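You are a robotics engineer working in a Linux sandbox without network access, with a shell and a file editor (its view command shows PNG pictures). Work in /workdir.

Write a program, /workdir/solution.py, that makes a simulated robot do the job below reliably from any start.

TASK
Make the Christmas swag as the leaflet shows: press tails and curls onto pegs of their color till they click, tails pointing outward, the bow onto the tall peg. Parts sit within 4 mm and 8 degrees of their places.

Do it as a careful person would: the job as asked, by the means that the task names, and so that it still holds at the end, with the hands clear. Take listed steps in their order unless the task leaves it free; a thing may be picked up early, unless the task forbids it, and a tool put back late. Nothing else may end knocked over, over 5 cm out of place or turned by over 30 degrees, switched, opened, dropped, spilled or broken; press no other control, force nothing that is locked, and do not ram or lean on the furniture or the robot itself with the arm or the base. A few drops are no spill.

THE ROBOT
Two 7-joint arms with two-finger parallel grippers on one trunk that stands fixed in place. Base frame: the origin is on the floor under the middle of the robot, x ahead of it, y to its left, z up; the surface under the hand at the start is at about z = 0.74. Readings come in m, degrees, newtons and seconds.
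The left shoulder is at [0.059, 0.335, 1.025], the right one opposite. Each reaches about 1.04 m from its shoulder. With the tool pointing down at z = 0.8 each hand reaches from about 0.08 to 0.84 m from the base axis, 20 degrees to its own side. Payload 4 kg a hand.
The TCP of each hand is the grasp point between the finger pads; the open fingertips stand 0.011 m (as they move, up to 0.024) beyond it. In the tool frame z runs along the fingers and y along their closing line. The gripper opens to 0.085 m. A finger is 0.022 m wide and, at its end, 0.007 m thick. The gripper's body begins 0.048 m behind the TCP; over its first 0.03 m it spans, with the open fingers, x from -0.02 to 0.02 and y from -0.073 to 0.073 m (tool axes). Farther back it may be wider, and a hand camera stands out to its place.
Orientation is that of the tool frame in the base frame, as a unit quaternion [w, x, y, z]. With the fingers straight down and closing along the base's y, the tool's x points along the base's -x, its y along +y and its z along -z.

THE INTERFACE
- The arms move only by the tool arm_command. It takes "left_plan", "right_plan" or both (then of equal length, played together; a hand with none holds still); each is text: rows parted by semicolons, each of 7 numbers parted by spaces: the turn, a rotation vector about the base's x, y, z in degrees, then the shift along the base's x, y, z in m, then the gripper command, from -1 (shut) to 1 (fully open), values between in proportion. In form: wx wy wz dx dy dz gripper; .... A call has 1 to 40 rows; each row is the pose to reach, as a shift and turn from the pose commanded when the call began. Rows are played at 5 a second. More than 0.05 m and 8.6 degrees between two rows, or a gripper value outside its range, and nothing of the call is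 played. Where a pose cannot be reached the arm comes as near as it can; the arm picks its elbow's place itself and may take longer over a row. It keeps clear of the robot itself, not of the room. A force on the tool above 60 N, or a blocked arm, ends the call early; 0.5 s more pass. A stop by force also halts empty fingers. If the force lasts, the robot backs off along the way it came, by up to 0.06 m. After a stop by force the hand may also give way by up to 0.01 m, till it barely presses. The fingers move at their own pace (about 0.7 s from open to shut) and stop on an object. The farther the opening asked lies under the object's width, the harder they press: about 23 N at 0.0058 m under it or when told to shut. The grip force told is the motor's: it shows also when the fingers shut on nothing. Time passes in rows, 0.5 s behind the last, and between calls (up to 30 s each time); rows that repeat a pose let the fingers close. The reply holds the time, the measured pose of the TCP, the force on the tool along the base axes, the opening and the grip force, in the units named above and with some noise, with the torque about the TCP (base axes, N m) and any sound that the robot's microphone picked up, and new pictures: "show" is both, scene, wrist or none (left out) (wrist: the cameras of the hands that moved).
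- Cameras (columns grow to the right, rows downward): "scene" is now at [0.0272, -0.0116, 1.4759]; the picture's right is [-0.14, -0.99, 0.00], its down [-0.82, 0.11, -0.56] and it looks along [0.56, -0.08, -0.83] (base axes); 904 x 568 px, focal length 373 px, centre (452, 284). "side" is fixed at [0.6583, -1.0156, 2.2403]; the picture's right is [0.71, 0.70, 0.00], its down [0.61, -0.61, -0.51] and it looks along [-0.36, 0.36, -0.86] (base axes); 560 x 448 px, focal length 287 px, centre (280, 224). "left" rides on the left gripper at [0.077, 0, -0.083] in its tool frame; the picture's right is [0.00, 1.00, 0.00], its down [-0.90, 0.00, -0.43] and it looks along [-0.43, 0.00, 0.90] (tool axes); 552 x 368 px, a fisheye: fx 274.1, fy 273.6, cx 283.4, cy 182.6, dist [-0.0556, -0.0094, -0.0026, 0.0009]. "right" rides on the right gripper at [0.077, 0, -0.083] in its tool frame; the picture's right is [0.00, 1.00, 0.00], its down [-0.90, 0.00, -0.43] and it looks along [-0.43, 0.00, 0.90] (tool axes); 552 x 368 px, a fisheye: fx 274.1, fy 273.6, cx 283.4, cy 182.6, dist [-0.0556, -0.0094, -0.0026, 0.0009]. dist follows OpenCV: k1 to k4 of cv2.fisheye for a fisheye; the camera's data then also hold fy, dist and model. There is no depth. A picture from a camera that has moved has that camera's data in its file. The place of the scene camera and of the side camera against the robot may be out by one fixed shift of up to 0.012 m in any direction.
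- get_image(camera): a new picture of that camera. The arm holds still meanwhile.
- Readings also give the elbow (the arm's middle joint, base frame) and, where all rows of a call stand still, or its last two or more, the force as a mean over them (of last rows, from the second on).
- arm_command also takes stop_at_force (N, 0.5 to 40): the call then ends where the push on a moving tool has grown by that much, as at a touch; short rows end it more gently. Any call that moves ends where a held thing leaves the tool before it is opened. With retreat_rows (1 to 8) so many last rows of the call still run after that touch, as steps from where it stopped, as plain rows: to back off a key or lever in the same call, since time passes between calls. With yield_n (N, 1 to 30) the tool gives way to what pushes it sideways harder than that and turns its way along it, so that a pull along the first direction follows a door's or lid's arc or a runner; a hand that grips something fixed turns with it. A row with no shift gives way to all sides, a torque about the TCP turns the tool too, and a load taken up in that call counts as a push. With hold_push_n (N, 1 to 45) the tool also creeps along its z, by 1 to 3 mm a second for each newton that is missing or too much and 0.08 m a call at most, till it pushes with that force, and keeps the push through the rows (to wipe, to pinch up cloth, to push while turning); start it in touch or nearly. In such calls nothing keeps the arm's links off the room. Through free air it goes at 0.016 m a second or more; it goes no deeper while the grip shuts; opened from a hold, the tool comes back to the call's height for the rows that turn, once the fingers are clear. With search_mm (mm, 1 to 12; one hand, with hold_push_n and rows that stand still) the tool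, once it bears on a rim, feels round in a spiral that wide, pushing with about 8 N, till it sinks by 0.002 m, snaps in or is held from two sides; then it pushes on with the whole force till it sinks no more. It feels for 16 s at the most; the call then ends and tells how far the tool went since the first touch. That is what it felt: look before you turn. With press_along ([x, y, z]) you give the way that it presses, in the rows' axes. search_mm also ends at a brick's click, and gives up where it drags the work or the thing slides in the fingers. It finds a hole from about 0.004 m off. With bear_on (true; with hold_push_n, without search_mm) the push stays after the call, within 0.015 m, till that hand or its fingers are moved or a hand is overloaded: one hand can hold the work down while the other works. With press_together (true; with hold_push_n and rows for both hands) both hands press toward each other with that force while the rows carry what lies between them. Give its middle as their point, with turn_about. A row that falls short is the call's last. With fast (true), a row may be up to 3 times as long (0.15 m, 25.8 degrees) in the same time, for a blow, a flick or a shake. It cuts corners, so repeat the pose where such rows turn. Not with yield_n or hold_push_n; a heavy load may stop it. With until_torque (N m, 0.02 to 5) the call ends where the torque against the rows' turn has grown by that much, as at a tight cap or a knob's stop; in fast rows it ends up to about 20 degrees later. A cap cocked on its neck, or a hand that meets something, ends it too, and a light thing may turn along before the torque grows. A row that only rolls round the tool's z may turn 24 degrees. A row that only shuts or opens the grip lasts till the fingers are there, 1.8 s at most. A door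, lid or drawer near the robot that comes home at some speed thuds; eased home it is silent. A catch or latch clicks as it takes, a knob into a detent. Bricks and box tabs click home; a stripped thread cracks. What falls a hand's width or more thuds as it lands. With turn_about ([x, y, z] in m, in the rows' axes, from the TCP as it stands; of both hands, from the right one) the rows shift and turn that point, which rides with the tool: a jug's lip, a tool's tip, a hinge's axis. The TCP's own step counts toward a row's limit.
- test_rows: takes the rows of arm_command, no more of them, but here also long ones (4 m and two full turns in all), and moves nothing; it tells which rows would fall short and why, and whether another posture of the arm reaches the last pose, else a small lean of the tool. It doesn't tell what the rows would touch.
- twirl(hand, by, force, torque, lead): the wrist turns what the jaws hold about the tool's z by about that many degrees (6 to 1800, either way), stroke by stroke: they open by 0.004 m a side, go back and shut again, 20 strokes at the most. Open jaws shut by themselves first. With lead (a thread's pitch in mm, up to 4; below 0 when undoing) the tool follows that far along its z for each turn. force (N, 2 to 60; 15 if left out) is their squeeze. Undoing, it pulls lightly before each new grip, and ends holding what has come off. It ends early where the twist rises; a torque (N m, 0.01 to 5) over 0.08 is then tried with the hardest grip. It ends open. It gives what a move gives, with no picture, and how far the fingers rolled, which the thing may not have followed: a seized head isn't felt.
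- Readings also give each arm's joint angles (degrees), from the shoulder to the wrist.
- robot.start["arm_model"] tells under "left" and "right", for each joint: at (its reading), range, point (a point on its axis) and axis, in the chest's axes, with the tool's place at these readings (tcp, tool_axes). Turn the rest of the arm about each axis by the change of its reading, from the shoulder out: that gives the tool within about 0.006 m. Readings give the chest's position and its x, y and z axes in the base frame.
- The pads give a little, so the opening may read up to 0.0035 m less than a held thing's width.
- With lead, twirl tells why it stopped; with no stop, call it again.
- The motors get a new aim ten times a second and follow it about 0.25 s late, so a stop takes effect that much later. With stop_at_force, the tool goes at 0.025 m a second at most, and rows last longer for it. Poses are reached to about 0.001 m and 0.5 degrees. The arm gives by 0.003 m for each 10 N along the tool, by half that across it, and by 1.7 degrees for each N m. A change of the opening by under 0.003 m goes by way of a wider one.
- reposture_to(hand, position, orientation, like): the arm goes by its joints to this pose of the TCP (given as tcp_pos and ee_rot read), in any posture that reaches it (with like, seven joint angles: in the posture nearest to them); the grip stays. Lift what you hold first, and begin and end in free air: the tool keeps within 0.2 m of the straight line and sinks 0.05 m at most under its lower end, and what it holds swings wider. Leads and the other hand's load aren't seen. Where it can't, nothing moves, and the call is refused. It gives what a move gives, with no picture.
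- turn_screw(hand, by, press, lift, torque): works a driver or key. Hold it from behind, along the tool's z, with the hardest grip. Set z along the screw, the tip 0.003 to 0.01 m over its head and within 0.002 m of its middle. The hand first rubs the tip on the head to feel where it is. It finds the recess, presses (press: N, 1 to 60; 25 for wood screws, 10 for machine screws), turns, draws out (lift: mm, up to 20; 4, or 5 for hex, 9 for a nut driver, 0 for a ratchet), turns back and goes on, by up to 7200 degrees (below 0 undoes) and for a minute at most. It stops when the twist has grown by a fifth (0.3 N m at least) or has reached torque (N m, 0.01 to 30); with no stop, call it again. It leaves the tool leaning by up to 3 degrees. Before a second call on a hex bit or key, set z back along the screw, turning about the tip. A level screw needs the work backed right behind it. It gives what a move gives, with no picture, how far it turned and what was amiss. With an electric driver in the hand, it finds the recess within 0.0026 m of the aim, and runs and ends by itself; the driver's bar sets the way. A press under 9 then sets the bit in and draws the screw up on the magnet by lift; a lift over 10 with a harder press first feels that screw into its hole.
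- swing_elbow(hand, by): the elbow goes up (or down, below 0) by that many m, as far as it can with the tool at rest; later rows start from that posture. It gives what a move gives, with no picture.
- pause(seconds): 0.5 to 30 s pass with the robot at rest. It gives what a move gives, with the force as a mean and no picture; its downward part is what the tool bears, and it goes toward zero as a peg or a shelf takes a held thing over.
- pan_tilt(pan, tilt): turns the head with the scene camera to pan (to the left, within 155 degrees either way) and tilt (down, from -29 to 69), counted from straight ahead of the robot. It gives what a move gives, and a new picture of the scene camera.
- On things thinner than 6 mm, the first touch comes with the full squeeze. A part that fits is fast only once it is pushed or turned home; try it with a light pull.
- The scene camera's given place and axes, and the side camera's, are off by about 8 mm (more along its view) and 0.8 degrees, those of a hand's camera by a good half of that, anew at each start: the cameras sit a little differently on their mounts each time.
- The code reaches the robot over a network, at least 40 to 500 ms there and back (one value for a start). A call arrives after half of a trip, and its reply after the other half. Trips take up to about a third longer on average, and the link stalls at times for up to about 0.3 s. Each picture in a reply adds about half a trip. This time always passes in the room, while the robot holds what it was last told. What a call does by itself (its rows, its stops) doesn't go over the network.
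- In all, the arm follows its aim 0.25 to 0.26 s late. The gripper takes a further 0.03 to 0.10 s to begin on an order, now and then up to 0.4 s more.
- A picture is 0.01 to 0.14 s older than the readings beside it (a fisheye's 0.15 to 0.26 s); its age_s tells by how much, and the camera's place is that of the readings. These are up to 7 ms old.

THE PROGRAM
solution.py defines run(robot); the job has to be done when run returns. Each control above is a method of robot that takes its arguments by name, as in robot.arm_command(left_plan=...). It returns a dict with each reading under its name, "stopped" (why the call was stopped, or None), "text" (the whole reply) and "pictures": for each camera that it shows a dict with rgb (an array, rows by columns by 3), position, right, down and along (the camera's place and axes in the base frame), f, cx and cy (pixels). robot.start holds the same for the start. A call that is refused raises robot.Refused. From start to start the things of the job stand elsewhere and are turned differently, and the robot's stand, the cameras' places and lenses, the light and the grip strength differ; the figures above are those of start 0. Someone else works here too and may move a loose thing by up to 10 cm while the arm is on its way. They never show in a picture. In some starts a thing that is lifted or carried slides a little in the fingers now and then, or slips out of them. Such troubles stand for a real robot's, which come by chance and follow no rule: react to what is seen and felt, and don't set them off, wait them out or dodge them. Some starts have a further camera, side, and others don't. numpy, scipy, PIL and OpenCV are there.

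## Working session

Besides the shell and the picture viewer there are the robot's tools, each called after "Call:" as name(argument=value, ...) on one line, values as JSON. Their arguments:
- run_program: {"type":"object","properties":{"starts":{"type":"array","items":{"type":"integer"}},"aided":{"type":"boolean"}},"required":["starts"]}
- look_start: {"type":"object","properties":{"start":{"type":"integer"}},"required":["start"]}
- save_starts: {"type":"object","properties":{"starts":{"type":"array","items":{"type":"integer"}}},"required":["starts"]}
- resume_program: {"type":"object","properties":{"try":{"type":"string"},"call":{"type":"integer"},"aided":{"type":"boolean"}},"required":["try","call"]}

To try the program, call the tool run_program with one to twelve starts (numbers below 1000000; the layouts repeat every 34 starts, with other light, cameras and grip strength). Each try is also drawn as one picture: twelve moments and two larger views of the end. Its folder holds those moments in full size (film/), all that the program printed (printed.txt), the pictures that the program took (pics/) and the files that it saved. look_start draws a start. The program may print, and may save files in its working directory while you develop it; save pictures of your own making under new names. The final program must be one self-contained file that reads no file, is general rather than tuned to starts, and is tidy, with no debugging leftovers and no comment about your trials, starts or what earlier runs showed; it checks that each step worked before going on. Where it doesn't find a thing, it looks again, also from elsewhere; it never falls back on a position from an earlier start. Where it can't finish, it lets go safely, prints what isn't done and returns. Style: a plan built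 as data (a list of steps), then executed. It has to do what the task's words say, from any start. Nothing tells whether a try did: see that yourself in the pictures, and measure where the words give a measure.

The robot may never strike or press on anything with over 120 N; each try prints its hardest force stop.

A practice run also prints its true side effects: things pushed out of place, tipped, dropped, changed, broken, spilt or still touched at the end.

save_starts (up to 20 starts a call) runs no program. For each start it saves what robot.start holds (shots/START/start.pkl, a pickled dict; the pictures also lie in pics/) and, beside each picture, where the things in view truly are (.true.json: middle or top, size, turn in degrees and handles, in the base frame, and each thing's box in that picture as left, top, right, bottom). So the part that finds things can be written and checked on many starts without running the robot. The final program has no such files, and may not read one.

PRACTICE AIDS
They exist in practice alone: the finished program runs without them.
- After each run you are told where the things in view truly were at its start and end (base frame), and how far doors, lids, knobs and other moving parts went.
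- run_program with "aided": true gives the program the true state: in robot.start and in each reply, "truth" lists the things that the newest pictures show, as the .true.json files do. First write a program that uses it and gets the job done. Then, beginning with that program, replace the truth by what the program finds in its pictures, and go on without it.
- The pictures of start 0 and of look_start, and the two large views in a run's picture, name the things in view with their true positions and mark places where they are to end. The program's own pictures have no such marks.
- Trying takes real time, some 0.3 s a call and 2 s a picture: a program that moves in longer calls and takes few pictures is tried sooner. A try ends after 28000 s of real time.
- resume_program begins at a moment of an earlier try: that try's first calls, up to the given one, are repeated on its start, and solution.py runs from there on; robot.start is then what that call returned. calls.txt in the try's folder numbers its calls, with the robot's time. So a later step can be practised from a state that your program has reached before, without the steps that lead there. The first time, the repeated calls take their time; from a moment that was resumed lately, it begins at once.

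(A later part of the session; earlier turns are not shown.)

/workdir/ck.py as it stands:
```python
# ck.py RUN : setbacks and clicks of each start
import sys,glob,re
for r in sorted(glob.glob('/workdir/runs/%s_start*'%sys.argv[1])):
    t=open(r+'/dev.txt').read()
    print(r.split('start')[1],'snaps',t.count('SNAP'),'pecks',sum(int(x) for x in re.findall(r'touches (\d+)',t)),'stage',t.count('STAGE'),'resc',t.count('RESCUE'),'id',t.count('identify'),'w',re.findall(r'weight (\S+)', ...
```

Call:
run_program(starts=[68,71,74,75,76,77,78,80,82,84,86,88])

```text
start 68: the program ran to its end; ended at 1330 s after 696 calls; force stops 0; side effects: none; picture: runs/025_start68/film.png
truly, at the start (base frame, m): wire tree frame middle [0.518, -0.076, 0.763], turned -89.0 degrees; dotted ribbon tails middle [0.33, 0.364, 0.757], turned -6.0 degrees; dotted ribbon tails middle [0.332, 0.509, 0.757], turned -93.0 degrees; dotted ribbon tails middle [0.475, 0.369, 0.757], turned -174.0 degrees; dotted ribbon tails middle [0.51, 0.524, 0.757], turned 71.0 degrees; striped ribbon tails middle [0.326, -0.424, 0.757], turned -4.0 degrees; striped ribbon tails middle [0.307, -0.703, 0.757], turned 168.0 degrees; striped ribbon tails middle [0.476, -0.442, 0.757], turned -171.0 degrees; striped ribbon tails middle [0.496, -0.653, 0.757], turned -9.0 degrees; jute curl bundle middle [0.459, 0.248, 0.779], turned -154.0 degrees; jute curl bundle middle [0.638, 0.279, 0.779], turned -62.0 degrees; jute curl bundle middle [0.576, 0.399, 0.779], turned 96.0 degrees; jute curl bundle middle [0.639, 0.518, 0.779], turned -8.0 degrees; red mesh curl bundle middle [0.595, -0.378, 0.779], turned -108.0 degrees; red mesh curl bundle middle [0.594, -0.53, 0.779], turned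 -19.0 degrees; red mesh curl bundle middle [0.343, -0.559, 0.779], turned -136.0 degrees
truly, at the end (base frame, m): wire tree frame middle [0.49, -0.076, 0.763], turned -89.0 degrees; dotted ribbon tails middle [0.321, 0.069, 0.765], turned -169.0 degrees; dotted ribbon tails middle [0.391, -0.204, 0.765], turned -170.0 degrees; dotted ribbon tails middle [0.593, -0.2, 0.765], turned -8.0 degrees; dotted ribbon tails middle [0.653, 0.075, 0.765], turned -9.0 degrees; striped ribbon tails middle [0.495, -0.353, 0.765], turned -89.0 degrees; striped ribbon tails middle [0.626, -0.048, 0.765], turned -9.0 degrees; striped ribbon tails middle [0.353, -0.053, 0.765], turned -168.0 degrees; striped ribbon tails middle [0.486, 0.173, 0.765], turned 91.0 degrees; jute curl bundle middle [0.49, -0.11, 0.787], turned 180.0 degrees; jute curl bundle middle [0.492, -0.185, 0.787], turned -90.0 degrees; jute curl bundle middle [0.489, -0.035, 0.787], turned 90.0 degrees; jute curl bundle middle [0.493, -0.252, 0.787], turned -90.0 degrees; red mesh curl bundle middle [0.564, -0.004, 0.787], turned 179.0 degrees; red mesh curl bundle middle [0.429, -0.076, 0.787], turned 2.0 degrees; red mesh curl bundle middle [0.547, -0.144, 0.787], turned -179.0 degrees
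snaps 19 setbacks 5 clock 1329.9 real 1708 cpu 96

start 71: the program ran to its end; ended at 1603 s after 739 calls; force stops 0; side effects: none; picture: runs/025_start71/film.png
truly, at the start (base frame, m): wire tree frame middle [0.475, 0.085, 0.763], turned -88.0 degrees; dotted ribbon tails middle [0.356, 0.445, 0.757], turned -7.0 degrees; dotted ribbon tails middle [0.38, 0.694, 0.757], turned -3.0 degrees; dotted ribbon tails middle [0.515, 0.475, 0.757], turned 2.0 degrees; dotted ribbon tails middle [0.51, 0.67, 0.757], turned -6.0 degrees; striped ribbon tails middle [0.355, -0.287, 0.757], turned -152.0 degrees; striped ribbon tails middle [0.376, -0.502, 0.757], turned -8.0 degrees; striped ribbon tails middle [0.585, -0.372, 0.757], turned 2.0 degrees; striped ribbon tails middle [0.526, -0.532, 0.757], turned -10.0 degrees; jute curl bundle middle [0.745, 0.578, 0.779], turned -74.0 degrees; jute curl bundle middle [0.654, 0.597, 0.779], turned -124.0 degrees; jute curl bundle middle [0.643, 0.452, 0.779], turned 70.0 degrees; jute curl bundle middle [0.734, 0.454, 0.779], turned -53.0 degrees; red mesh curl bundle middle [0.716, -0.417, 0.779], turned 125.0 degrees; red mesh curl bundle middle [0.538, -0.213, 0.779], turned 83.0 degrees; red mesh curl bundle middle [0.61, -0.247, 0.779], turned 91.0 degrees
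truly, at the end (base frame, m): wire tree frame middle [0.48, 0.092, 0.763], turned -88.0 degrees; dotted ribbon tails middle [0.383, -0.038, 0.765], turned -167.0 degrees; dotted ribbon tails middle [0.64, 0.247, 0.765], turned -8.0 degrees; dotted ribbon tails middle [0.585, -0.03, 0.765], turned -7.0 degrees; dotted ribbon tails middle [0.309, 0.235, 0.765], turned -168.0 degrees; striped ribbon tails middle [0.471, 0.341, 0.765], turned 92.0 degrees; striped ribbon tails middle [0.49, -0.185, 0.765], turned -87.0 degrees; striped ribbon tails middle [0.342, 0.112, 0.765], turned -167.0 degrees; striped ribbon tails middle [0.615, 0.123, 0.765], turned -7.0 degrees; jute curl bundle middle [0.485, -0.084, 0.787], turned -178.0 degrees; jute curl bundle middle [0.481, 0.058, 0.787], turned -178.0 degrees; jute curl bundle middle [0.478, 0.133, 0.787], turned 91.0 degrees; jute curl bundle middle [0.483, -0.017, 0.787], turned -179.0 degrees; red mesh curl bundle middle [0.54, 0.095, 0.787], turned -179.0 degrees; red mesh curl bundle middle [0.553, 0.166, 0.787], turned -179.0 degrees; red mesh curl bundle middle [0.401, 0.161, 0.787], turned 91.0 degrees
snaps 19 setbacks 7 clock 1602.6 real 1947 cpu 112

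start 74: the program ran to its end; ended at 1227 s after 611 calls; force stops 0; side effects: none; picture: runs/025_start74/film.png
truly, at the start (base frame, m): wire tree frame middle [0.44, 0.029, 0.763], turned -89.0 degrees; dotted ribbon tails middle [0.319, 0.381, 0.757], turned 169.0 degrees; dotted ribbon tails middle [0.327, 0.583, 0.757], turned -5.0 degrees; dotted ribbon tails middle [0.539, 0.373, 0.757], turned 3.0 degrees; dotted ribbon tails middle [0.458, 0.578, 0.757], turned -7.0 degrees; striped ribbon tails middle [0.313, -0.421, 0.757], turned -54.0 degrees; striped ribbon tails middle [0.322, -0.592, 0.757], turned 7.0 degrees; striped ribbon tails middle [0.468, -0.453, 0.757], turned -4.0 degrees; striped ribbon tails middle [0.526, -0.611, 0.757], turned 10.0 degrees; jute curl bundle middle [0.601, 0.537, 0.779], turned -9.0 degrees; jute curl bundle middle [0.577, 0.62, 0.779], turned 10.0 degrees; jute curl bundle middle [0.702, 0.353, 0.779], turned -49.0 degrees; jute curl bundle middle [0.783, 0.489, 0.779], turned -85.0 degrees; red mesh curl bundle middle [0.692, -0.376, 0.779], turned 106.0 degrees; red mesh curl bundle middle [0.804, -0.538, 0.779], turned -172.0 degrees; red mesh curl bundle middle [0.641, -0.52, 0.779], turned -159.0 degrees
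truly, at the end (base frame, m): wire tree frame middle [0.443, 0.031, 0.763], turned -90.0 degrees; dotted ribbon tails middle [0.343, -0.096, 0.765], turned -169.0 degrees; dotted ribbon tails middle [0.276, 0.179, 0.765], turned -169.0 degrees; dotted ribbon tails middle [0.607, 0.182, 0.765], turned -10.0 degrees; dotted ribbon tails middle [0.545, -0.093, 0.765], turned -9.0 degrees; striped ribbon tails middle [0.445, -0.245, 0.765], turned -90.0 degrees; striped ribbon tails middle [0.306, 0.056, 0.765], turned -169.0 degrees; striped ribbon tails middle [0.579, 0.059, 0.765], turned -9.0 degrees; striped ribbon tails middle [0.44, 0.281, 0.765], turned 91.0 degrees; jute curl bundle middle [0.443, -0.002, 0.787], turned -89.0 degrees; jute curl bundle middle [0.444, -0.144, 0.787], turned -1.0 degrees; jute curl bundle middle [0.442, 0.073, 0.787], turned -90.0 degrees; jute curl bundle middle [0.444, -0.077, 0.787], turned -180.0 degrees; red mesh curl bundle middle [0.366, 0.102, 0.787], turned 90.0 degrees; red mesh curl bundle middle [0.387, -0.038, 0.787], turned -180.0 degrees; red mesh curl bundle middle [0.382, 0.032, 0.787], turned -178.0 degrees
snaps 19 setbacks 2 clock 1227.1 real 1513 cpu 84

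start 75: the program ran to its end; ended at 1291 s after 615 calls; force stops 0; side effects: none; picture: runs/025_start75/film.png
truly, at the start (base frame, m): wire tree frame middle [0.483, 0.114, 0.763], turned -82.0 degrees; dotted ribbon tails middle [0.35, 0.478, 0.757], turned -119.0 degrees; dotted ribbon tails middle [0.424, 0.671, 0.757], turned 12.0 degrees; dotted ribbon tails middle [0.518, 0.506, 0.757], turned -17.0 degrees; dotted ribbon tails middle [0.581, 0.684, 0.757], turned 4.0 degrees; striped ribbon tails middle [0.367, -0.249, 0.757], turned 78.0 degrees; striped ribbon tails middle [0.361, -0.477, 0.757], turned 92.0 degrees; striped ribbon tails middle [0.508, -0.345, 0.757], turned 0.0 degrees; striped ribbon tails middle [0.51, -0.527, 0.757], turned -1.0 degrees; jute curl bundle middle [0.649, 0.46, 0.779], turned -24.0 degrees; jute curl bundle middle [0.71, 0.689, 0.779], turned 175.0 degrees; jute curl bundle middle [0.798, 0.492, 0.779], turned -45.0 degrees; jute curl bundle middle [0.685, 0.561, 0.779], turned -150.0 degrees; red mesh curl bundle middle [0.708, -0.523, 0.779], turned -173.0 degrees; red mesh curl bundle middle [0.817, -0.528, 0.779], turned 103.0 degrees; red mesh curl bundle middle [0.612, -0.484, 0.779], turned 92.0 degrees
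truly, at the end (base frame, m): wire tree frame middle [0.474, 0.12, 0.763], turned -83.0 degrees; dotted ribbon tails middle [0.39, -0.018, 0.765], turned -163.0 degrees; dotted ribbon tails middle [0.291, 0.247, 0.765], turned -162.0 degrees; dotted ribbon tails middle [0.59, 0.008, 0.765], turned -2.0 degrees; dotted ribbon tails middle [0.619, 0.289, 0.765], turned -3.0 degrees; striped ribbon tails middle [0.442, 0.368, 0.765], turned 97.0 degrees; striped ribbon tails middle [0.51, -0.154, 0.765], turned -81.0 degrees; striped ribbon tails middle [0.335, 0.128, 0.765], turned -162.0 degrees; striped ribbon tails middle [0.606, 0.164, 0.765], turned -2.0 degrees; jute curl bundle middle [0.469, 0.161, 0.787], turned 6.0 degrees; jute curl bundle middle [0.488, 0.013, 0.787], turned 98.0 degrees; jute curl bundle middle [0.496, -0.054, 0.787], turned -174.0 degrees; jute curl bundle middle [0.478, 0.087, 0.787], turned -174.0 degrees; red mesh curl bundle middle [0.54, 0.201, 0.787], turned -174.0 degrees; red mesh curl bundle middle [0.427, 0.045, 0.787], turned -173.0 degrees; red mesh curl bundle middle [0.413, 0.114, 0.787], turned 97.0 degrees
snaps 19 setbacks 7 clock 1291.1 real 1626 cpu 93

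start 76: the program ran to its end; ended at 1176 s after 587 calls; force stops 0; side effects: none; picture: runs/025_start76/film.png
truly, at the start (base frame, m): wire tree frame middle [0.469, 0.036, 0.763], turned -79.0 degrees; dotted ribbon tails middle [0.316, 0.393, 0.757], turned -4.0 degrees; dotted ribbon tails middle [0.322, 0.568, 0.757], turned -86.0 degrees; dotted ribbon tails middle [0.517, 0.403, 0.757], turned 8.0 degrees; dotted ribbon tails middle [0.471, 0.572, 0.757], turned 3.0 degrees; striped ribbon tails middle [0.314, -0.442, 0.757], turned -8.0 degrees; striped ribbon tails middle [0.334, -0.608, 0.757], turned -1.0 degrees; striped ribbon tails middle [0.518, -0.413, 0.757], turned -12.0 degrees; striped ribbon tails middle [0.477, -0.587, 0.757], turned 25.0 degrees; jute curl bundle middle [0.73, 0.293, 0.779], turned -104.0 degrees; jute curl bundle middle [0.577, 0.622, 0.779], turned 108.0 degrees; jute curl bundle middle [0.635, 0.444, 0.779], turned 36.0 degrees; jute curl bundle middle [0.775, 0.462, 0.779], turned -66.0 degrees; red mesh curl bundle middle [0.718, -0.494, 0.779], turned 68.0 degrees; red mesh curl bundle middle [0.628, -0.499, 0.779], turned 77.0 degrees; red mesh curl bundle middle [0.667, -0.614, 0.779], turned -165.0 degrees
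truly, at the end (base frame, m): wire tree frame middle [0.455, 0.038, 0.763], turned -81.0 degrees; dotted ribbon tails middle [0.574, -0.071, 0.765], turned 0.0 degrees; dotted ribbon tails middle [0.375, -0.103, 0.765], turned -161.0 degrees; dotted ribbon tails middle [0.268, 0.158, 0.765], turned -160.0 degrees; dotted ribbon tails middle [0.594, 0.211, 0.765], turned 0.0 degrees; striped ribbon tails middle [0.5, -0.235, 0.765], turned -79.0 degrees; striped ribbon tails middle [0.585, 0.086, 0.765], turned 0.0 degrees; striped ribbon tails middle [0.316, 0.041, 0.765], turned -160.0 degrees; striped ribbon tails middle [0.414, 0.284, 0.765], turned 100.0 degrees; jute curl bundle middle [0.46, 0.004, 0.787], turned -82.0 degrees; jute curl bundle middle [0.482, -0.136, 0.787], turned 9.0 degrees; jute curl bundle middle [0.448, 0.078, 0.787], turned 9.0 degrees; jute curl bundle middle [0.472, -0.07, 0.787], turned -171.0 degrees; red mesh curl bundle middle [0.521, -0.021, 0.787], turned 99.0 degrees; red mesh curl bundle middle [0.394, 0.029, 0.787], turned 99.0 degrees; red mesh curl bundle middle [0.368, 0.096, 0.787], turned -172.0 degrees
snaps 19 setbacks 3 clock 1176.3 real 1471 cpu 85

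start 77: the program ran to its end; ended at 1278 s after 573 calls; force stops 0; side effects: none; picture: runs/025_start77/film.png
truly, at the start (base frame, m): wire tree frame middle [0.534, 0.027, 0.763], turned -83.0 degrees; dotted ribbon tails middle [0.32, 0.491, 0.757], turned 92.0 degrees; dotted ribbon tails middle [0.491, 0.385, 0.757], turned -172.0 degrees; dotted ribbon tails middle [0.72, 0.536, 0.757], turned 146.0 degrees; dotted ribbon tails middle [0.488, 0.579, 0.757], turned -23.0 degrees; striped ribbon tails middle [0.261, -0.373, 0.757], turned -42.0 degrees; striped ribbon tails middle [0.313, -0.622, 0.757], turned -90.0 degrees; striped ribbon tails middle [0.51, -0.368, 0.757], turned 47.0 degrees; striped ribbon tails middle [0.459, -0.569, 0.757], turned -3.0 degrees; jute curl bundle middle [0.79, 0.391, 0.779], turned 155.0 degrees; jute curl bundle middle [0.307, 0.351, 0.779], turned -105.0 degrees; jute curl bundle middle [0.777, 0.298, 0.779], turned 11.0 degrees; jute curl bundle middle [0.661, 0.362, 0.779], turned 106.0 degrees; red mesh curl bundle middle [0.657, -0.298, 0.779], turned 90.0 degrees; red mesh curl bundle middle [0.58, -0.543, 0.779], turned -145.0 degrees; red mesh curl bundle middle [0.664, -0.653, 0.779], turned -159.0 degrees
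truly, at the end (base frame, m): wire tree frame middle [0.536, 0.042, 0.763], turned -83.0 degrees; dotted ribbon tails middle [0.354, 0.17, 0.765], turned -163.0 degrees; dotted ribbon tails middle [0.652, -0.07, 0.765], turned -2.0 degrees; dotted ribbon tails middle [0.451, -0.095, 0.765], turned -163.0 degrees; dotted ribbon tails middle [0.683, 0.21, 0.765], turned -3.0 degrees; striped ribbon tails middle [0.57, -0.232, 0.765], turned -82.0 degrees; striped ribbon tails middle [0.398, 0.051, 0.765], turned -162.0 degrees; striped ribbon tails middle [0.506, 0.29, 0.765], turned 98.0 degrees; striped ribbon tails middle [0.669, 0.085, 0.765], turned -2.0 degrees; jute curl bundle middle [0.54, 0.009, 0.787], turned 96.0 degrees; jute curl bundle middle [0.549, -0.066, 0.787], turned -84.0 degrees; jute curl bundle middle [0.557, -0.132, 0.787], turned 6.0 degrees; jute curl bundle middle [0.531, 0.083, 0.787], turned 97.0 degrees; red mesh curl bundle middle [0.452, 0.104, 0.787], turned 96.0 degrees; red mesh curl bundle middle [0.597, 0.051, 0.787], turned -174.0 degrees; red mesh curl bundle middle [0.6, -0.019, 0.787], turned -174.0 degrees
snaps 19 setbacks 1 clock 1278.0 real 1559 cpu 81

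start 78: the program ran to its end; ended at 1157 s after 605 calls; force stops 0; side effects: none; picture: runs/025_start78/film.png
truly, at the start (base frame, m): wire tree frame middle [0.447, 0.125, 0.763], turned -94.0 degrees; dotted ribbon tails middle [0.348, 0.516, 0.757], turned -71.0 degrees; dotted ribbon tails middle [0.359, 0.695, 0.757], turned -4.0 degrees; dotted ribbon tails middle [0.502, 0.533, 0.757], turned -2.0 degrees; dotted ribbon tails middle [0.5, 0.671, 0.757], turned 95.0 degrees; striped ribbon tails middle [0.36, -0.287, 0.757], turned -89.0 degrees; striped ribbon tails middle [0.372, -0.47, 0.757], turned 19.0 degrees; striped ribbon tails middle [0.507, -0.305, 0.757], turned 0.0 degrees; striped ribbon tails middle [0.645, -0.345, 0.757], turned 11.0 degrees; jute curl bundle middle [0.708, 0.663, 0.779], turned -52.0 degrees; jute curl bundle middle [0.67, 0.568, 0.779], turned -111.0 degrees; jute curl bundle middle [0.747, 0.472, 0.779], turned 155.0 degrees; jute curl bundle middle [0.614, 0.454, 0.779], turned -31.0 degrees; red mesh curl bundle middle [0.851, -0.356, 0.779], turned 69.0 degrees; red mesh curl bundle middle [0.753, -0.544, 0.779], turned 55.0 degrees; red mesh curl bundle middle [0.56, -0.193, 0.779], turned 69.0 degrees
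truly, at the end (base frame, m): wire tree frame middle [0.446, 0.128, 0.763], turned -95.0 degrees; dotted ribbon tails middle [0.295, 0.291, 0.765], turned -175.0 degrees; dotted ribbon tails middle [0.624, 0.261, 0.765], turned -15.0 degrees; dotted ribbon tails middle [0.535, -0.007, 0.765], turned -15.0 degrees; dotted ribbon tails middle [0.334, 0.011, 0.765], turned -175.0 degrees; striped ribbon tails middle [0.469, 0.376, 0.765], turned 84.0 degrees; striped ribbon tails middle [0.422, -0.148, 0.765], turned -94.0 degrees; striped ribbon tails middle [0.585, 0.142, 0.765], turned -14.0 degrees; striped ribbon tails middle [0.312, 0.165, 0.765], turned -174.0 degrees; jute curl bundle middle [0.43, -0.047, 0.787], turned 175.0 degrees; jute curl bundle middle [0.45, 0.169, 0.787], turned -95.0 degrees; jute curl bundle middle [0.436, 0.019, 0.787], turned 84.0 degrees; jute curl bundle middle [0.443, 0.094, 0.787], turned -96.0 degrees; red mesh curl bundle middle [0.384, 0.064, 0.787], turned 86.0 degrees; red mesh curl bundle middle [0.385, 0.135, 0.787], turned 175.0 degrees; red mesh curl bundle middle [0.528, 0.192, 0.787], turned 85.0 degrees
snaps 19 setbacks 4 clock 1156.7 real 1472 cpu 92

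start 80: the program ran to its end; ended at 4097 s after 1850 calls; force stops 0; side effects: candy tails on the floor; picture: runs/025_start80/film.png
truly, at the start (base frame, m): wire tree frame middle [0.422, 0.169, 0.763], turned 81.0 degrees; dotted ribbon tails middle [0.322, 0.509, 0.757], turned -94.0 degrees; dotted ribbon tails middle [0.305, 0.748, 0.757], turned 102.0 degrees; dotted ribbon tails middle [0.494, 0.519, 0.757], turned 0.0 degrees; dotted ribbon tails middle [0.467, 0.733, 0.757], turned -1.0 degrees; striped ribbon tails middle [0.328, -0.222, 0.757], turned 178.0 degrees; striped ribbon tails middle [0.313, -0.403, 0.757], turned 101.0 degrees; striped ribbon tails middle [0.487, -0.3, 0.757], turned -61.0 degrees; striped ribbon tails middle [0.483, -0.457, 0.757], turned -2.0 degrees; jute curl bundle middle [0.598, 0.734, 0.779], turned 170.0 degrees; jute curl bundle middle [0.596, 0.498, 0.779], turned -112.0 degrees; jute curl bundle middle [0.685, 0.495, 0.779], turned 157.0 degrees; jute curl bundle middle [0.823, 0.555, 0.779], turned -76.0 degrees; red mesh curl bundle middle [0.448, -0.177, 0.779], turned -163.0 degrees; red mesh curl bundle middle [0.664, -0.134, 0.779], turned 13.0 degrees; red mesh curl bundle middle [0.681, -0.455, 0.779], turned 6.0 degrees
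truly, at the end (base frame, m): wire tree frame middle [0.421, 0.169, 0.763], turned 80.0 degrees; dotted ribbon tails middle [0.543, 0.275, 0.765], turned -1.0 degrees; dotted ribbon tails middle [0.344, 0.311, 0.765], turned 160.0 degrees; dotted ribbon tails middle [0.558, -0.006, 0.765], turned 1.0 degrees; dotted ribbon tails middle [0.232, 0.051, 0.765], turned 160.0 degrees; striped ribbon tails middle [0.178, -0.332, 0.017], turned -25.0 degrees; striped ribbon tails middle [0.551, 0.12, 0.765], turned 0.0 degrees; striped ribbon tails middle [0.377, -0.076, 0.765], turned -100.0 degrees; striped ribbon tails middle [0.282, 0.168, 0.765], turned 160.0 degrees; jute curl bundle middle [0.414, 0.128, 0.787], turned 169.0 degrees; jute curl bundle middle [0.44, 0.276, 0.787], turned 169.0 degrees; jute curl bundle middle [0.69, 0.555, 0.765], turned 177.0 degrees; jute curl bundle middle [0.427, 0.202, 0.787], turned -12.0 degrees; red mesh curl bundle middle [0.448, -0.177, 0.779], turned -163.0 degrees; red mesh curl bundle middle [0.664, -0.134, 0.779], turned 13.0 degrees; red mesh curl bundle middle [0.681, -0.455, 0.779], turned 6.0 degrees
snaps 10 setbacks 16 clock 4083.5 real 4800 cpu 643

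start 82: the program ran to its end; ended at 1812 s after 894 calls; force stops 0; side effects: none; picture: runs/025_start82/film.png
truly, at the start (base frame, m): wire tree frame middle [0.432, 0.069, 0.763], turned 82.0 degrees; dotted ribbon tails middle [0.324, 0.528, 0.757], turned 92.0 degrees; dotted ribbon tails middle [0.33, 0.684, 0.757], turned 2.0 degrees; dotted ribbon tails middle [0.458, 0.515, 0.757], turned 0.0 degrees; dotted ribbon tails middle [0.471, 0.663, 0.757], turned 6.0 degrees; striped ribbon tails middle [0.317, -0.294, 0.757], turned -11.0 degrees; striped ribbon tails middle [0.284, -0.511, 0.757], turned 47.0 degrees; striped ribbon tails middle [0.478, -0.364, 0.757], turned -96.0 degrees; striped ribbon tails middle [0.449, -0.512, 0.757], turned -3.0 degrees; jute curl bundle middle [0.558, 0.437, 0.779], turned 105.0 degrees; jute curl bundle middle [0.589, 0.686, 0.779], turned -63.0 degrees; jute curl bundle middle [0.685, 0.459, 0.779], turned 98.0 degrees; jute curl bundle middle [0.448, 0.388, 0.779], turned 136.0 degrees; red mesh curl bundle middle [0.673, -0.263, 0.779], turned 163.0 degrees; red mesh curl bundle middle [0.674, -0.152, 0.779], turned -164.0 degrees; red mesh curl bundle middle [0.857, -0.386, 0.779], turned -154.0 degrees
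truly, at the end (base frame, m): wire tree frame middle [0.432, 0.069, 0.763], turned 82.0 degrees; dotted ribbon tails middle [0.35, 0.207, 0.765], turned 163.0 degrees; dotted ribbon tails middle [0.247, -0.054, 0.765], turned 161.0 degrees; dotted ribbon tails middle [0.574, -0.102, 0.765], turned 2.0 degrees; dotted ribbon tails middle [0.55, 0.18, 0.765], turned 3.0 degrees; striped ribbon tails middle [0.564, 0.024, 0.765], turned 2.0 degrees; striped ribbon tails middle [0.293, 0.062, 0.765], turned 163.0 degrees; striped ribbon tails middle [0.473, 0.343, 0.765], turned 81.0 degrees; striped ribbon tails middle [0.396, -0.178, 0.765], turned -98.0 degrees; jute curl bundle middle [0.437, 0.102, 0.787], turned 81.0 degrees; jute curl bundle middle [0.448, 0.177, 0.787], turned -98.0 degrees; jute curl bundle middle [0.426, 0.028, 0.787], turned 81.0 degrees; jute curl bundle middle [0.458, 0.243, 0.787], turned 80.0 degrees; red mesh curl bundle middle [0.347, 0.01, 0.787], turned 171.0 degrees; red mesh curl bundle middle [0.387, 0.145, 0.787], turned 172.0 degrees; red mesh curl bundle middle [0.498, 0.129, 0.787], turned -98.0 degrees
snaps 19 setbacks 6 clock 1812.4 real 2258 cpu 152

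start 84: the program ran to its end; ended at 1493 s after 732 calls; force stops 0; side effects: none; picture: runs/025_start84/film.png
truly, at the start (base frame, m): wire tree frame middle [0.368, 0.152, 0.763], turned 109.0 degrees; dotted ribbon tails middle [0.283, 0.515, 0.757], turned 0.0 degrees; dotted ribbon tails middle [0.223, 0.677, 0.757], turned -48.0 degrees; dotted ribbon tails middle [0.412, 0.522, 0.757], turned -7.0 degrees; dotted ribbon tails middle [0.396, 0.671, 0.757], turned -180.0 degrees; striped ribbon tails middle [0.253, -0.303, 0.757], turned -111.0 degrees; striped ribbon tails middle [0.268, -0.506, 0.757], turned 15.0 degrees; striped ribbon tails middle [0.406, -0.331, 0.757], turned -6.0 degrees; striped ribbon tails middle [0.408, -0.505, 0.757], turned 0.0 degrees; jute curl bundle middle [0.606, 0.517, 0.779], turned 24.0 degrees; jute curl bundle middle [0.775, 0.398, 0.779], turned -54.0 degrees; jute curl bundle middle [0.647, 0.427, 0.779], turned 62.0 degrees; jute curl bundle middle [0.544, 0.694, 0.779], turned -59.0 degrees; red mesh curl bundle middle [0.584, -0.195, 0.779], turned -128.0 degrees; red mesh curl bundle middle [0.55, -0.563, 0.779], turned 97.0 degrees; red mesh curl bundle middle [0.642, -0.497, 0.779], turned 31.0 degrees
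truly, at the end (base frame, m): wire tree frame middle [0.363, 0.156, 0.763], turned 109.0 degrees; dotted ribbon tails middle [0.227, 0.242, 0.765], turned -170.0 degrees; dotted ribbon tails middle [0.418, 0.308, 0.765], turned 29.0 degrees; dotted ribbon tails middle [0.254, -0.038, 0.765], turned -171.0 degrees; dotted ribbon tails middle [0.567, 0.069, 0.765], turned 29.0 degrees; striped ribbon tails middle [0.443, -0.08, 0.765], turned -71.0 degrees; striped ribbon tails middle [0.273, 0.418, 0.765], turned 110.0 degrees; striped ribbon tails middle [0.5, 0.176, 0.765], turned 30.0 degrees; striped ribbon tails middle [0.242, 0.087, 0.765], turned -170.0 degrees; jute curl bundle middle [0.376, 0.117, 0.787], turned 18.0 degrees; jute curl bundle middle [0.307, 0.323, 0.787], turned -163.0 degrees; jute curl bundle middle [0.352, 0.188, 0.787], turned 18.0 degrees; jute curl bundle middle [0.328, 0.259, 0.787], turned 18.0 degrees; red mesh curl bundle middle [0.305, 0.135, 0.787], turned -72.0 degrees; red mesh curl bundle middle [0.314, 0.064, 0.787], turned 108.0 degrees; red mesh curl bundle middle [0.458, 0.113, 0.787], turned 18.0 degrees
snaps 19 setbacks 4 clock 1493.3 real 1856 cpu 100

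start 86: the program ran to its end; ended at 1449 s after 672 calls; force stops 0; side effects: none; picture: runs/025_start86/film.png
truly, at the start (base frame, m): wire tree frame middle [0.475, -0.051, 0.763], turned -92.0 degrees; dotted ribbon tails middle [0.295, 0.317, 0.757], turned 50.0 degrees; dotted ribbon tails middle [0.289, 0.492, 0.757], turned 22.0 degrees; dotted ribbon tails middle [0.458, 0.366, 0.757], turned -2.0 degrees; dotted ribbon tails middle [0.56, 0.538, 0.757], turned -13.0 degrees; striped ribbon tails middle [0.304, -0.416, 0.757], turned 74.0 degrees; striped ribbon tails middle [0.321, -0.66, 0.757], turned 11.0 degrees; striped ribbon tails middle [0.49, -0.42, 0.757], turned 92.0 degrees; striped ribbon tails middle [0.467, -0.592, 0.757], turned 88.0 degrees; jute curl bundle middle [0.583, 0.373, 0.779], turned 7.0 degrees; jute curl bundle middle [0.819, 0.353, 0.779], turned -30.0 degrees; jute curl bundle middle [0.558, 0.282, 0.779], turned 9.0 degrees; jute curl bundle middle [0.722, 0.473, 0.779], turned 86.0 degrees; red mesh curl bundle middle [0.61, -0.457, 0.779], turned -106.0 degrees; red mesh curl bundle middle [0.597, -0.555, 0.779], turned 146.0 degrees; red mesh curl bundle middle [0.641, -0.695, 0.779], turned -106.0 degrees
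truly, at the end (base frame, m): wire tree frame middle [0.47, -0.062, 0.763], turned -91.0 degrees; dotted ribbon tails middle [0.57, -0.188, 0.765], turned -10.0 degrees; dotted ribbon tails middle [0.368, -0.187, 0.765], turned -170.0 degrees; dotted ribbon tails middle [0.306, 0.088, 0.765], turned -169.0 degrees; dotted ribbon tails middle [0.637, 0.085, 0.765], turned -10.0 degrees; striped ribbon tails middle [0.466, -0.339, 0.765], turned -92.0 degrees; striped ribbon tails middle [0.473, 0.187, 0.765], turned 89.0 degrees; striped ribbon tails middle [0.607, -0.039, 0.765], turned -12.0 degrees; striped ribbon tails middle [0.333, -0.034, 0.765], turned -172.0 degrees; jute curl bundle middle [0.47, -0.096, 0.787], turned -2.0 degrees; jute curl bundle middle [0.468, -0.238, 0.787], turned -92.0 degrees; jute curl bundle middle [0.47, -0.021, 0.787], turned -2.0 degrees; jute curl bundle middle [0.469, -0.171, 0.787], turned 89.0 degrees; red mesh curl bundle middle [0.547, 0.009, 0.787], turned -90.0 degrees; red mesh curl bundle middle [0.395, 0.01, 0.787], turned 177.0 degrees; red mesh curl bundle middle [0.409, -0.06, 0.787], turned -179.0 degrees
snaps 19 setbacks 5 clock 1448.9 real 1780 cpu 97

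start 88: the program ran to its end; ended at 2310 s after 1054 calls; force stops 0; side effects: none; picture: runs/025_start88/film.png
truly, at the start (base frame, m): wire tree frame middle [0.478, 0.004, 0.763], turned -93.0 degrees; dotted ribbon tails middle [0.372, 0.412, 0.757], turned 79.0 degrees; dotted ribbon tails middle [0.309, 0.567, 0.757], turned 5.0 degrees; dotted ribbon tails middle [0.765, 0.473, 0.757], turned 107.0 degrees; dotted ribbon tails middle [0.444, 0.589, 0.757], turned 10.0 degrees; striped ribbon tails middle [0.3, -0.355, 0.757], turned -47.0 degrees; striped ribbon tails middle [0.31, -0.563, 0.757], turned 79.0 degrees; striped ribbon tails middle [0.458, -0.445, 0.757], turned 0.0 degrees; striped ribbon tails middle [0.499, -0.597, 0.757], turned -8.0 degrees; jute curl bundle middle [0.612, 0.352, 0.779], turned 58.0 degrees; jute curl bundle middle [0.745, 0.321, 0.779], turned 135.0 degrees; jute curl bundle middle [0.557, 0.518, 0.779], turned 110.0 degrees; jute curl bundle middle [0.666, 0.613, 0.779], turned -79.0 degrees; red mesh curl bundle middle [0.785, -0.457, 0.779], turned 29.0 degrees; red mesh curl bundle middle [0.557, -0.408, 0.779], turned -72.0 degrees; red mesh curl bundle middle [0.595, -0.322, 0.779], turned -24.0 degrees
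truly, at the end (base frame, m): wire tree frame middle [0.474, 0.0, 0.763], turned -93.0 degrees; dotted ribbon tails middle [0.568, -0.131, 0.765], turned -13.0 degrees; dotted ribbon tails middle [0.317, 0.158, 0.765], turned -173.0 degrees; dotted ribbon tails middle [0.706, 0.473, 0.776], turned 137.0 degrees; dotted ribbon tails middle [0.648, 0.14, 0.765], turned -13.0 degrees; striped ribbon tails middle [0.458, -0.276, 0.765], turned -94.0 degrees; striped ribbon tails middle [0.339, 0.034, 0.765], turned -173.0 degrees; striped ribbon tails middle [0.612, 0.018, 0.765], turned -14.0 degrees; striped ribbon tails middle [0.488, 0.249, 0.765], turned 86.0 degrees; jute curl bundle middle [0.464, -0.175, 0.787], turned 86.0 degrees; jute curl bundle middle [0.472, -0.033, 0.787], turned 87.0 degrees; jute curl bundle middle [0.476, 0.042, 0.787], turned 86.0 degrees; jute curl bundle middle [0.468, -0.108, 0.787], turned -93.0 degrees; red mesh curl bundle middle [0.414, -0.065, 0.787], turned 86.0 degrees; red mesh curl bundle middle [0.402, 0.076, 0.787], turned -93.0 degrees; red mesh curl bundle middle [0.535, -0.002, 0.787], turned -4.0 degrees
snaps 18 setbacks 18 clock 2309.4 real 2764 cpu 211
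```

```bash
cd /workdir && python3 ck.py 025 | cut -c1-700
```

```text
68 snaps 19 pecks 40 stage 2 resc 0 id 0 w []  ['#96 dotted tail has been moved', '#620 right arm fell short', '#622 right arm fell short', '#664 right arm fell short', '#665 right arm fell short']
71 snaps 19 pecks 26 stage 3 resc 0 id 3 w ['0.12']  ['#393 left arm fell short', '#614 right arm fell short', '#615 right arm fell short', '#636 right arm fell short', '#658 right arm fell short', '#680 right arm fell short', '#683 bow slipped out of fingers']
74 snaps 19 pecks 36 stage 1 resc 0 id 0 w []  ['#552 right arm fell short', '#554 right arm fell short']
75 snaps 19 pecks 28 stage 1 resc 0 id 0 w []  ['#110 dotted tail has been moved', '#354 left arm fell short', '#538 right arm fell short', '#540 right arm fell short', '#542 right arm fell short', '#581 right arm fell short', '#582 right arm fell short']
76 snaps 19 pecks 26 stage 1 resc 0 id 0 w []  ['#551 right arm fell short', '#553 right arm fell short', '#555 right arm fell short']
77 snaps 19 pecks 20 stage 1 resc 0 id 0 w []  ['#485 right arm fell short']
78 snaps 19 pecks 24 stage 2 resc 0 id 1 w [] ERR ['#567 right arm fell short', '#568 right arm fell short', '#570 right arm fell short', '#572 right arm fell short']
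80 snaps 10 pecks 18 stage 2 resc 0 id 28 w ['0.21']  ['#169 dotted tail sits badly in fingers', '#178 dotted tail slipped out of fingers', '#308 striped tail slipped out of fingers', '#420 no striped tail is to be found', '#527 no striped tail is to be found', '#638 no striped tail is to be found', '#746 no striped tail is to be found', '#853 no striped tail is to be found']
82 snaps 19 pecks 29 stage 8 resc 2 id 6 w ['-0.05', '0.07', '0.1', '0.14', '-0.01']  ['#131 dotted tail slipped out of fingers', '#146 dotted tail slipped out of fingers', '#379 fingers did not close on dotted tail a', '#419 striped tail slipped out of fingers', '#860 right arm fell short', '#864 bow slipped out of fingers']
84 snaps 19 pecks 34 stage 4 resc 0 id 2 w ['0.1']  ['#431 no free way for left hand', '#434 jute curl slipped out of fingers', '#691 right arm fell short', '#692 right arm fell short']
86 snaps 19 pecks 24 stage 3 resc 0 id 0 w []  ['#291 striped tail has been moved', '#403 left arm fell short', '#512 right arm fell short', '#514 right arm fell short', '#630 no free way for right hand']
88 snaps 18 pecks 23 stage 2 resc 21 id 22 w ['0.17', '0.09', '0.09', '-0.03', '0.02', '-0.05']  ['#223 fingers did not close on dotted tail a', '#294 fingers met something by dotted tail', '#337 fingers met something by dotted tail', '#409 fingers met something by dotted tail', '#426 fingers met something by dotted tail', '#444 fingers met something by dotted tail', '#462 fingers met something by dotted tail', '#480 fingers met something by dotted tail']
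```

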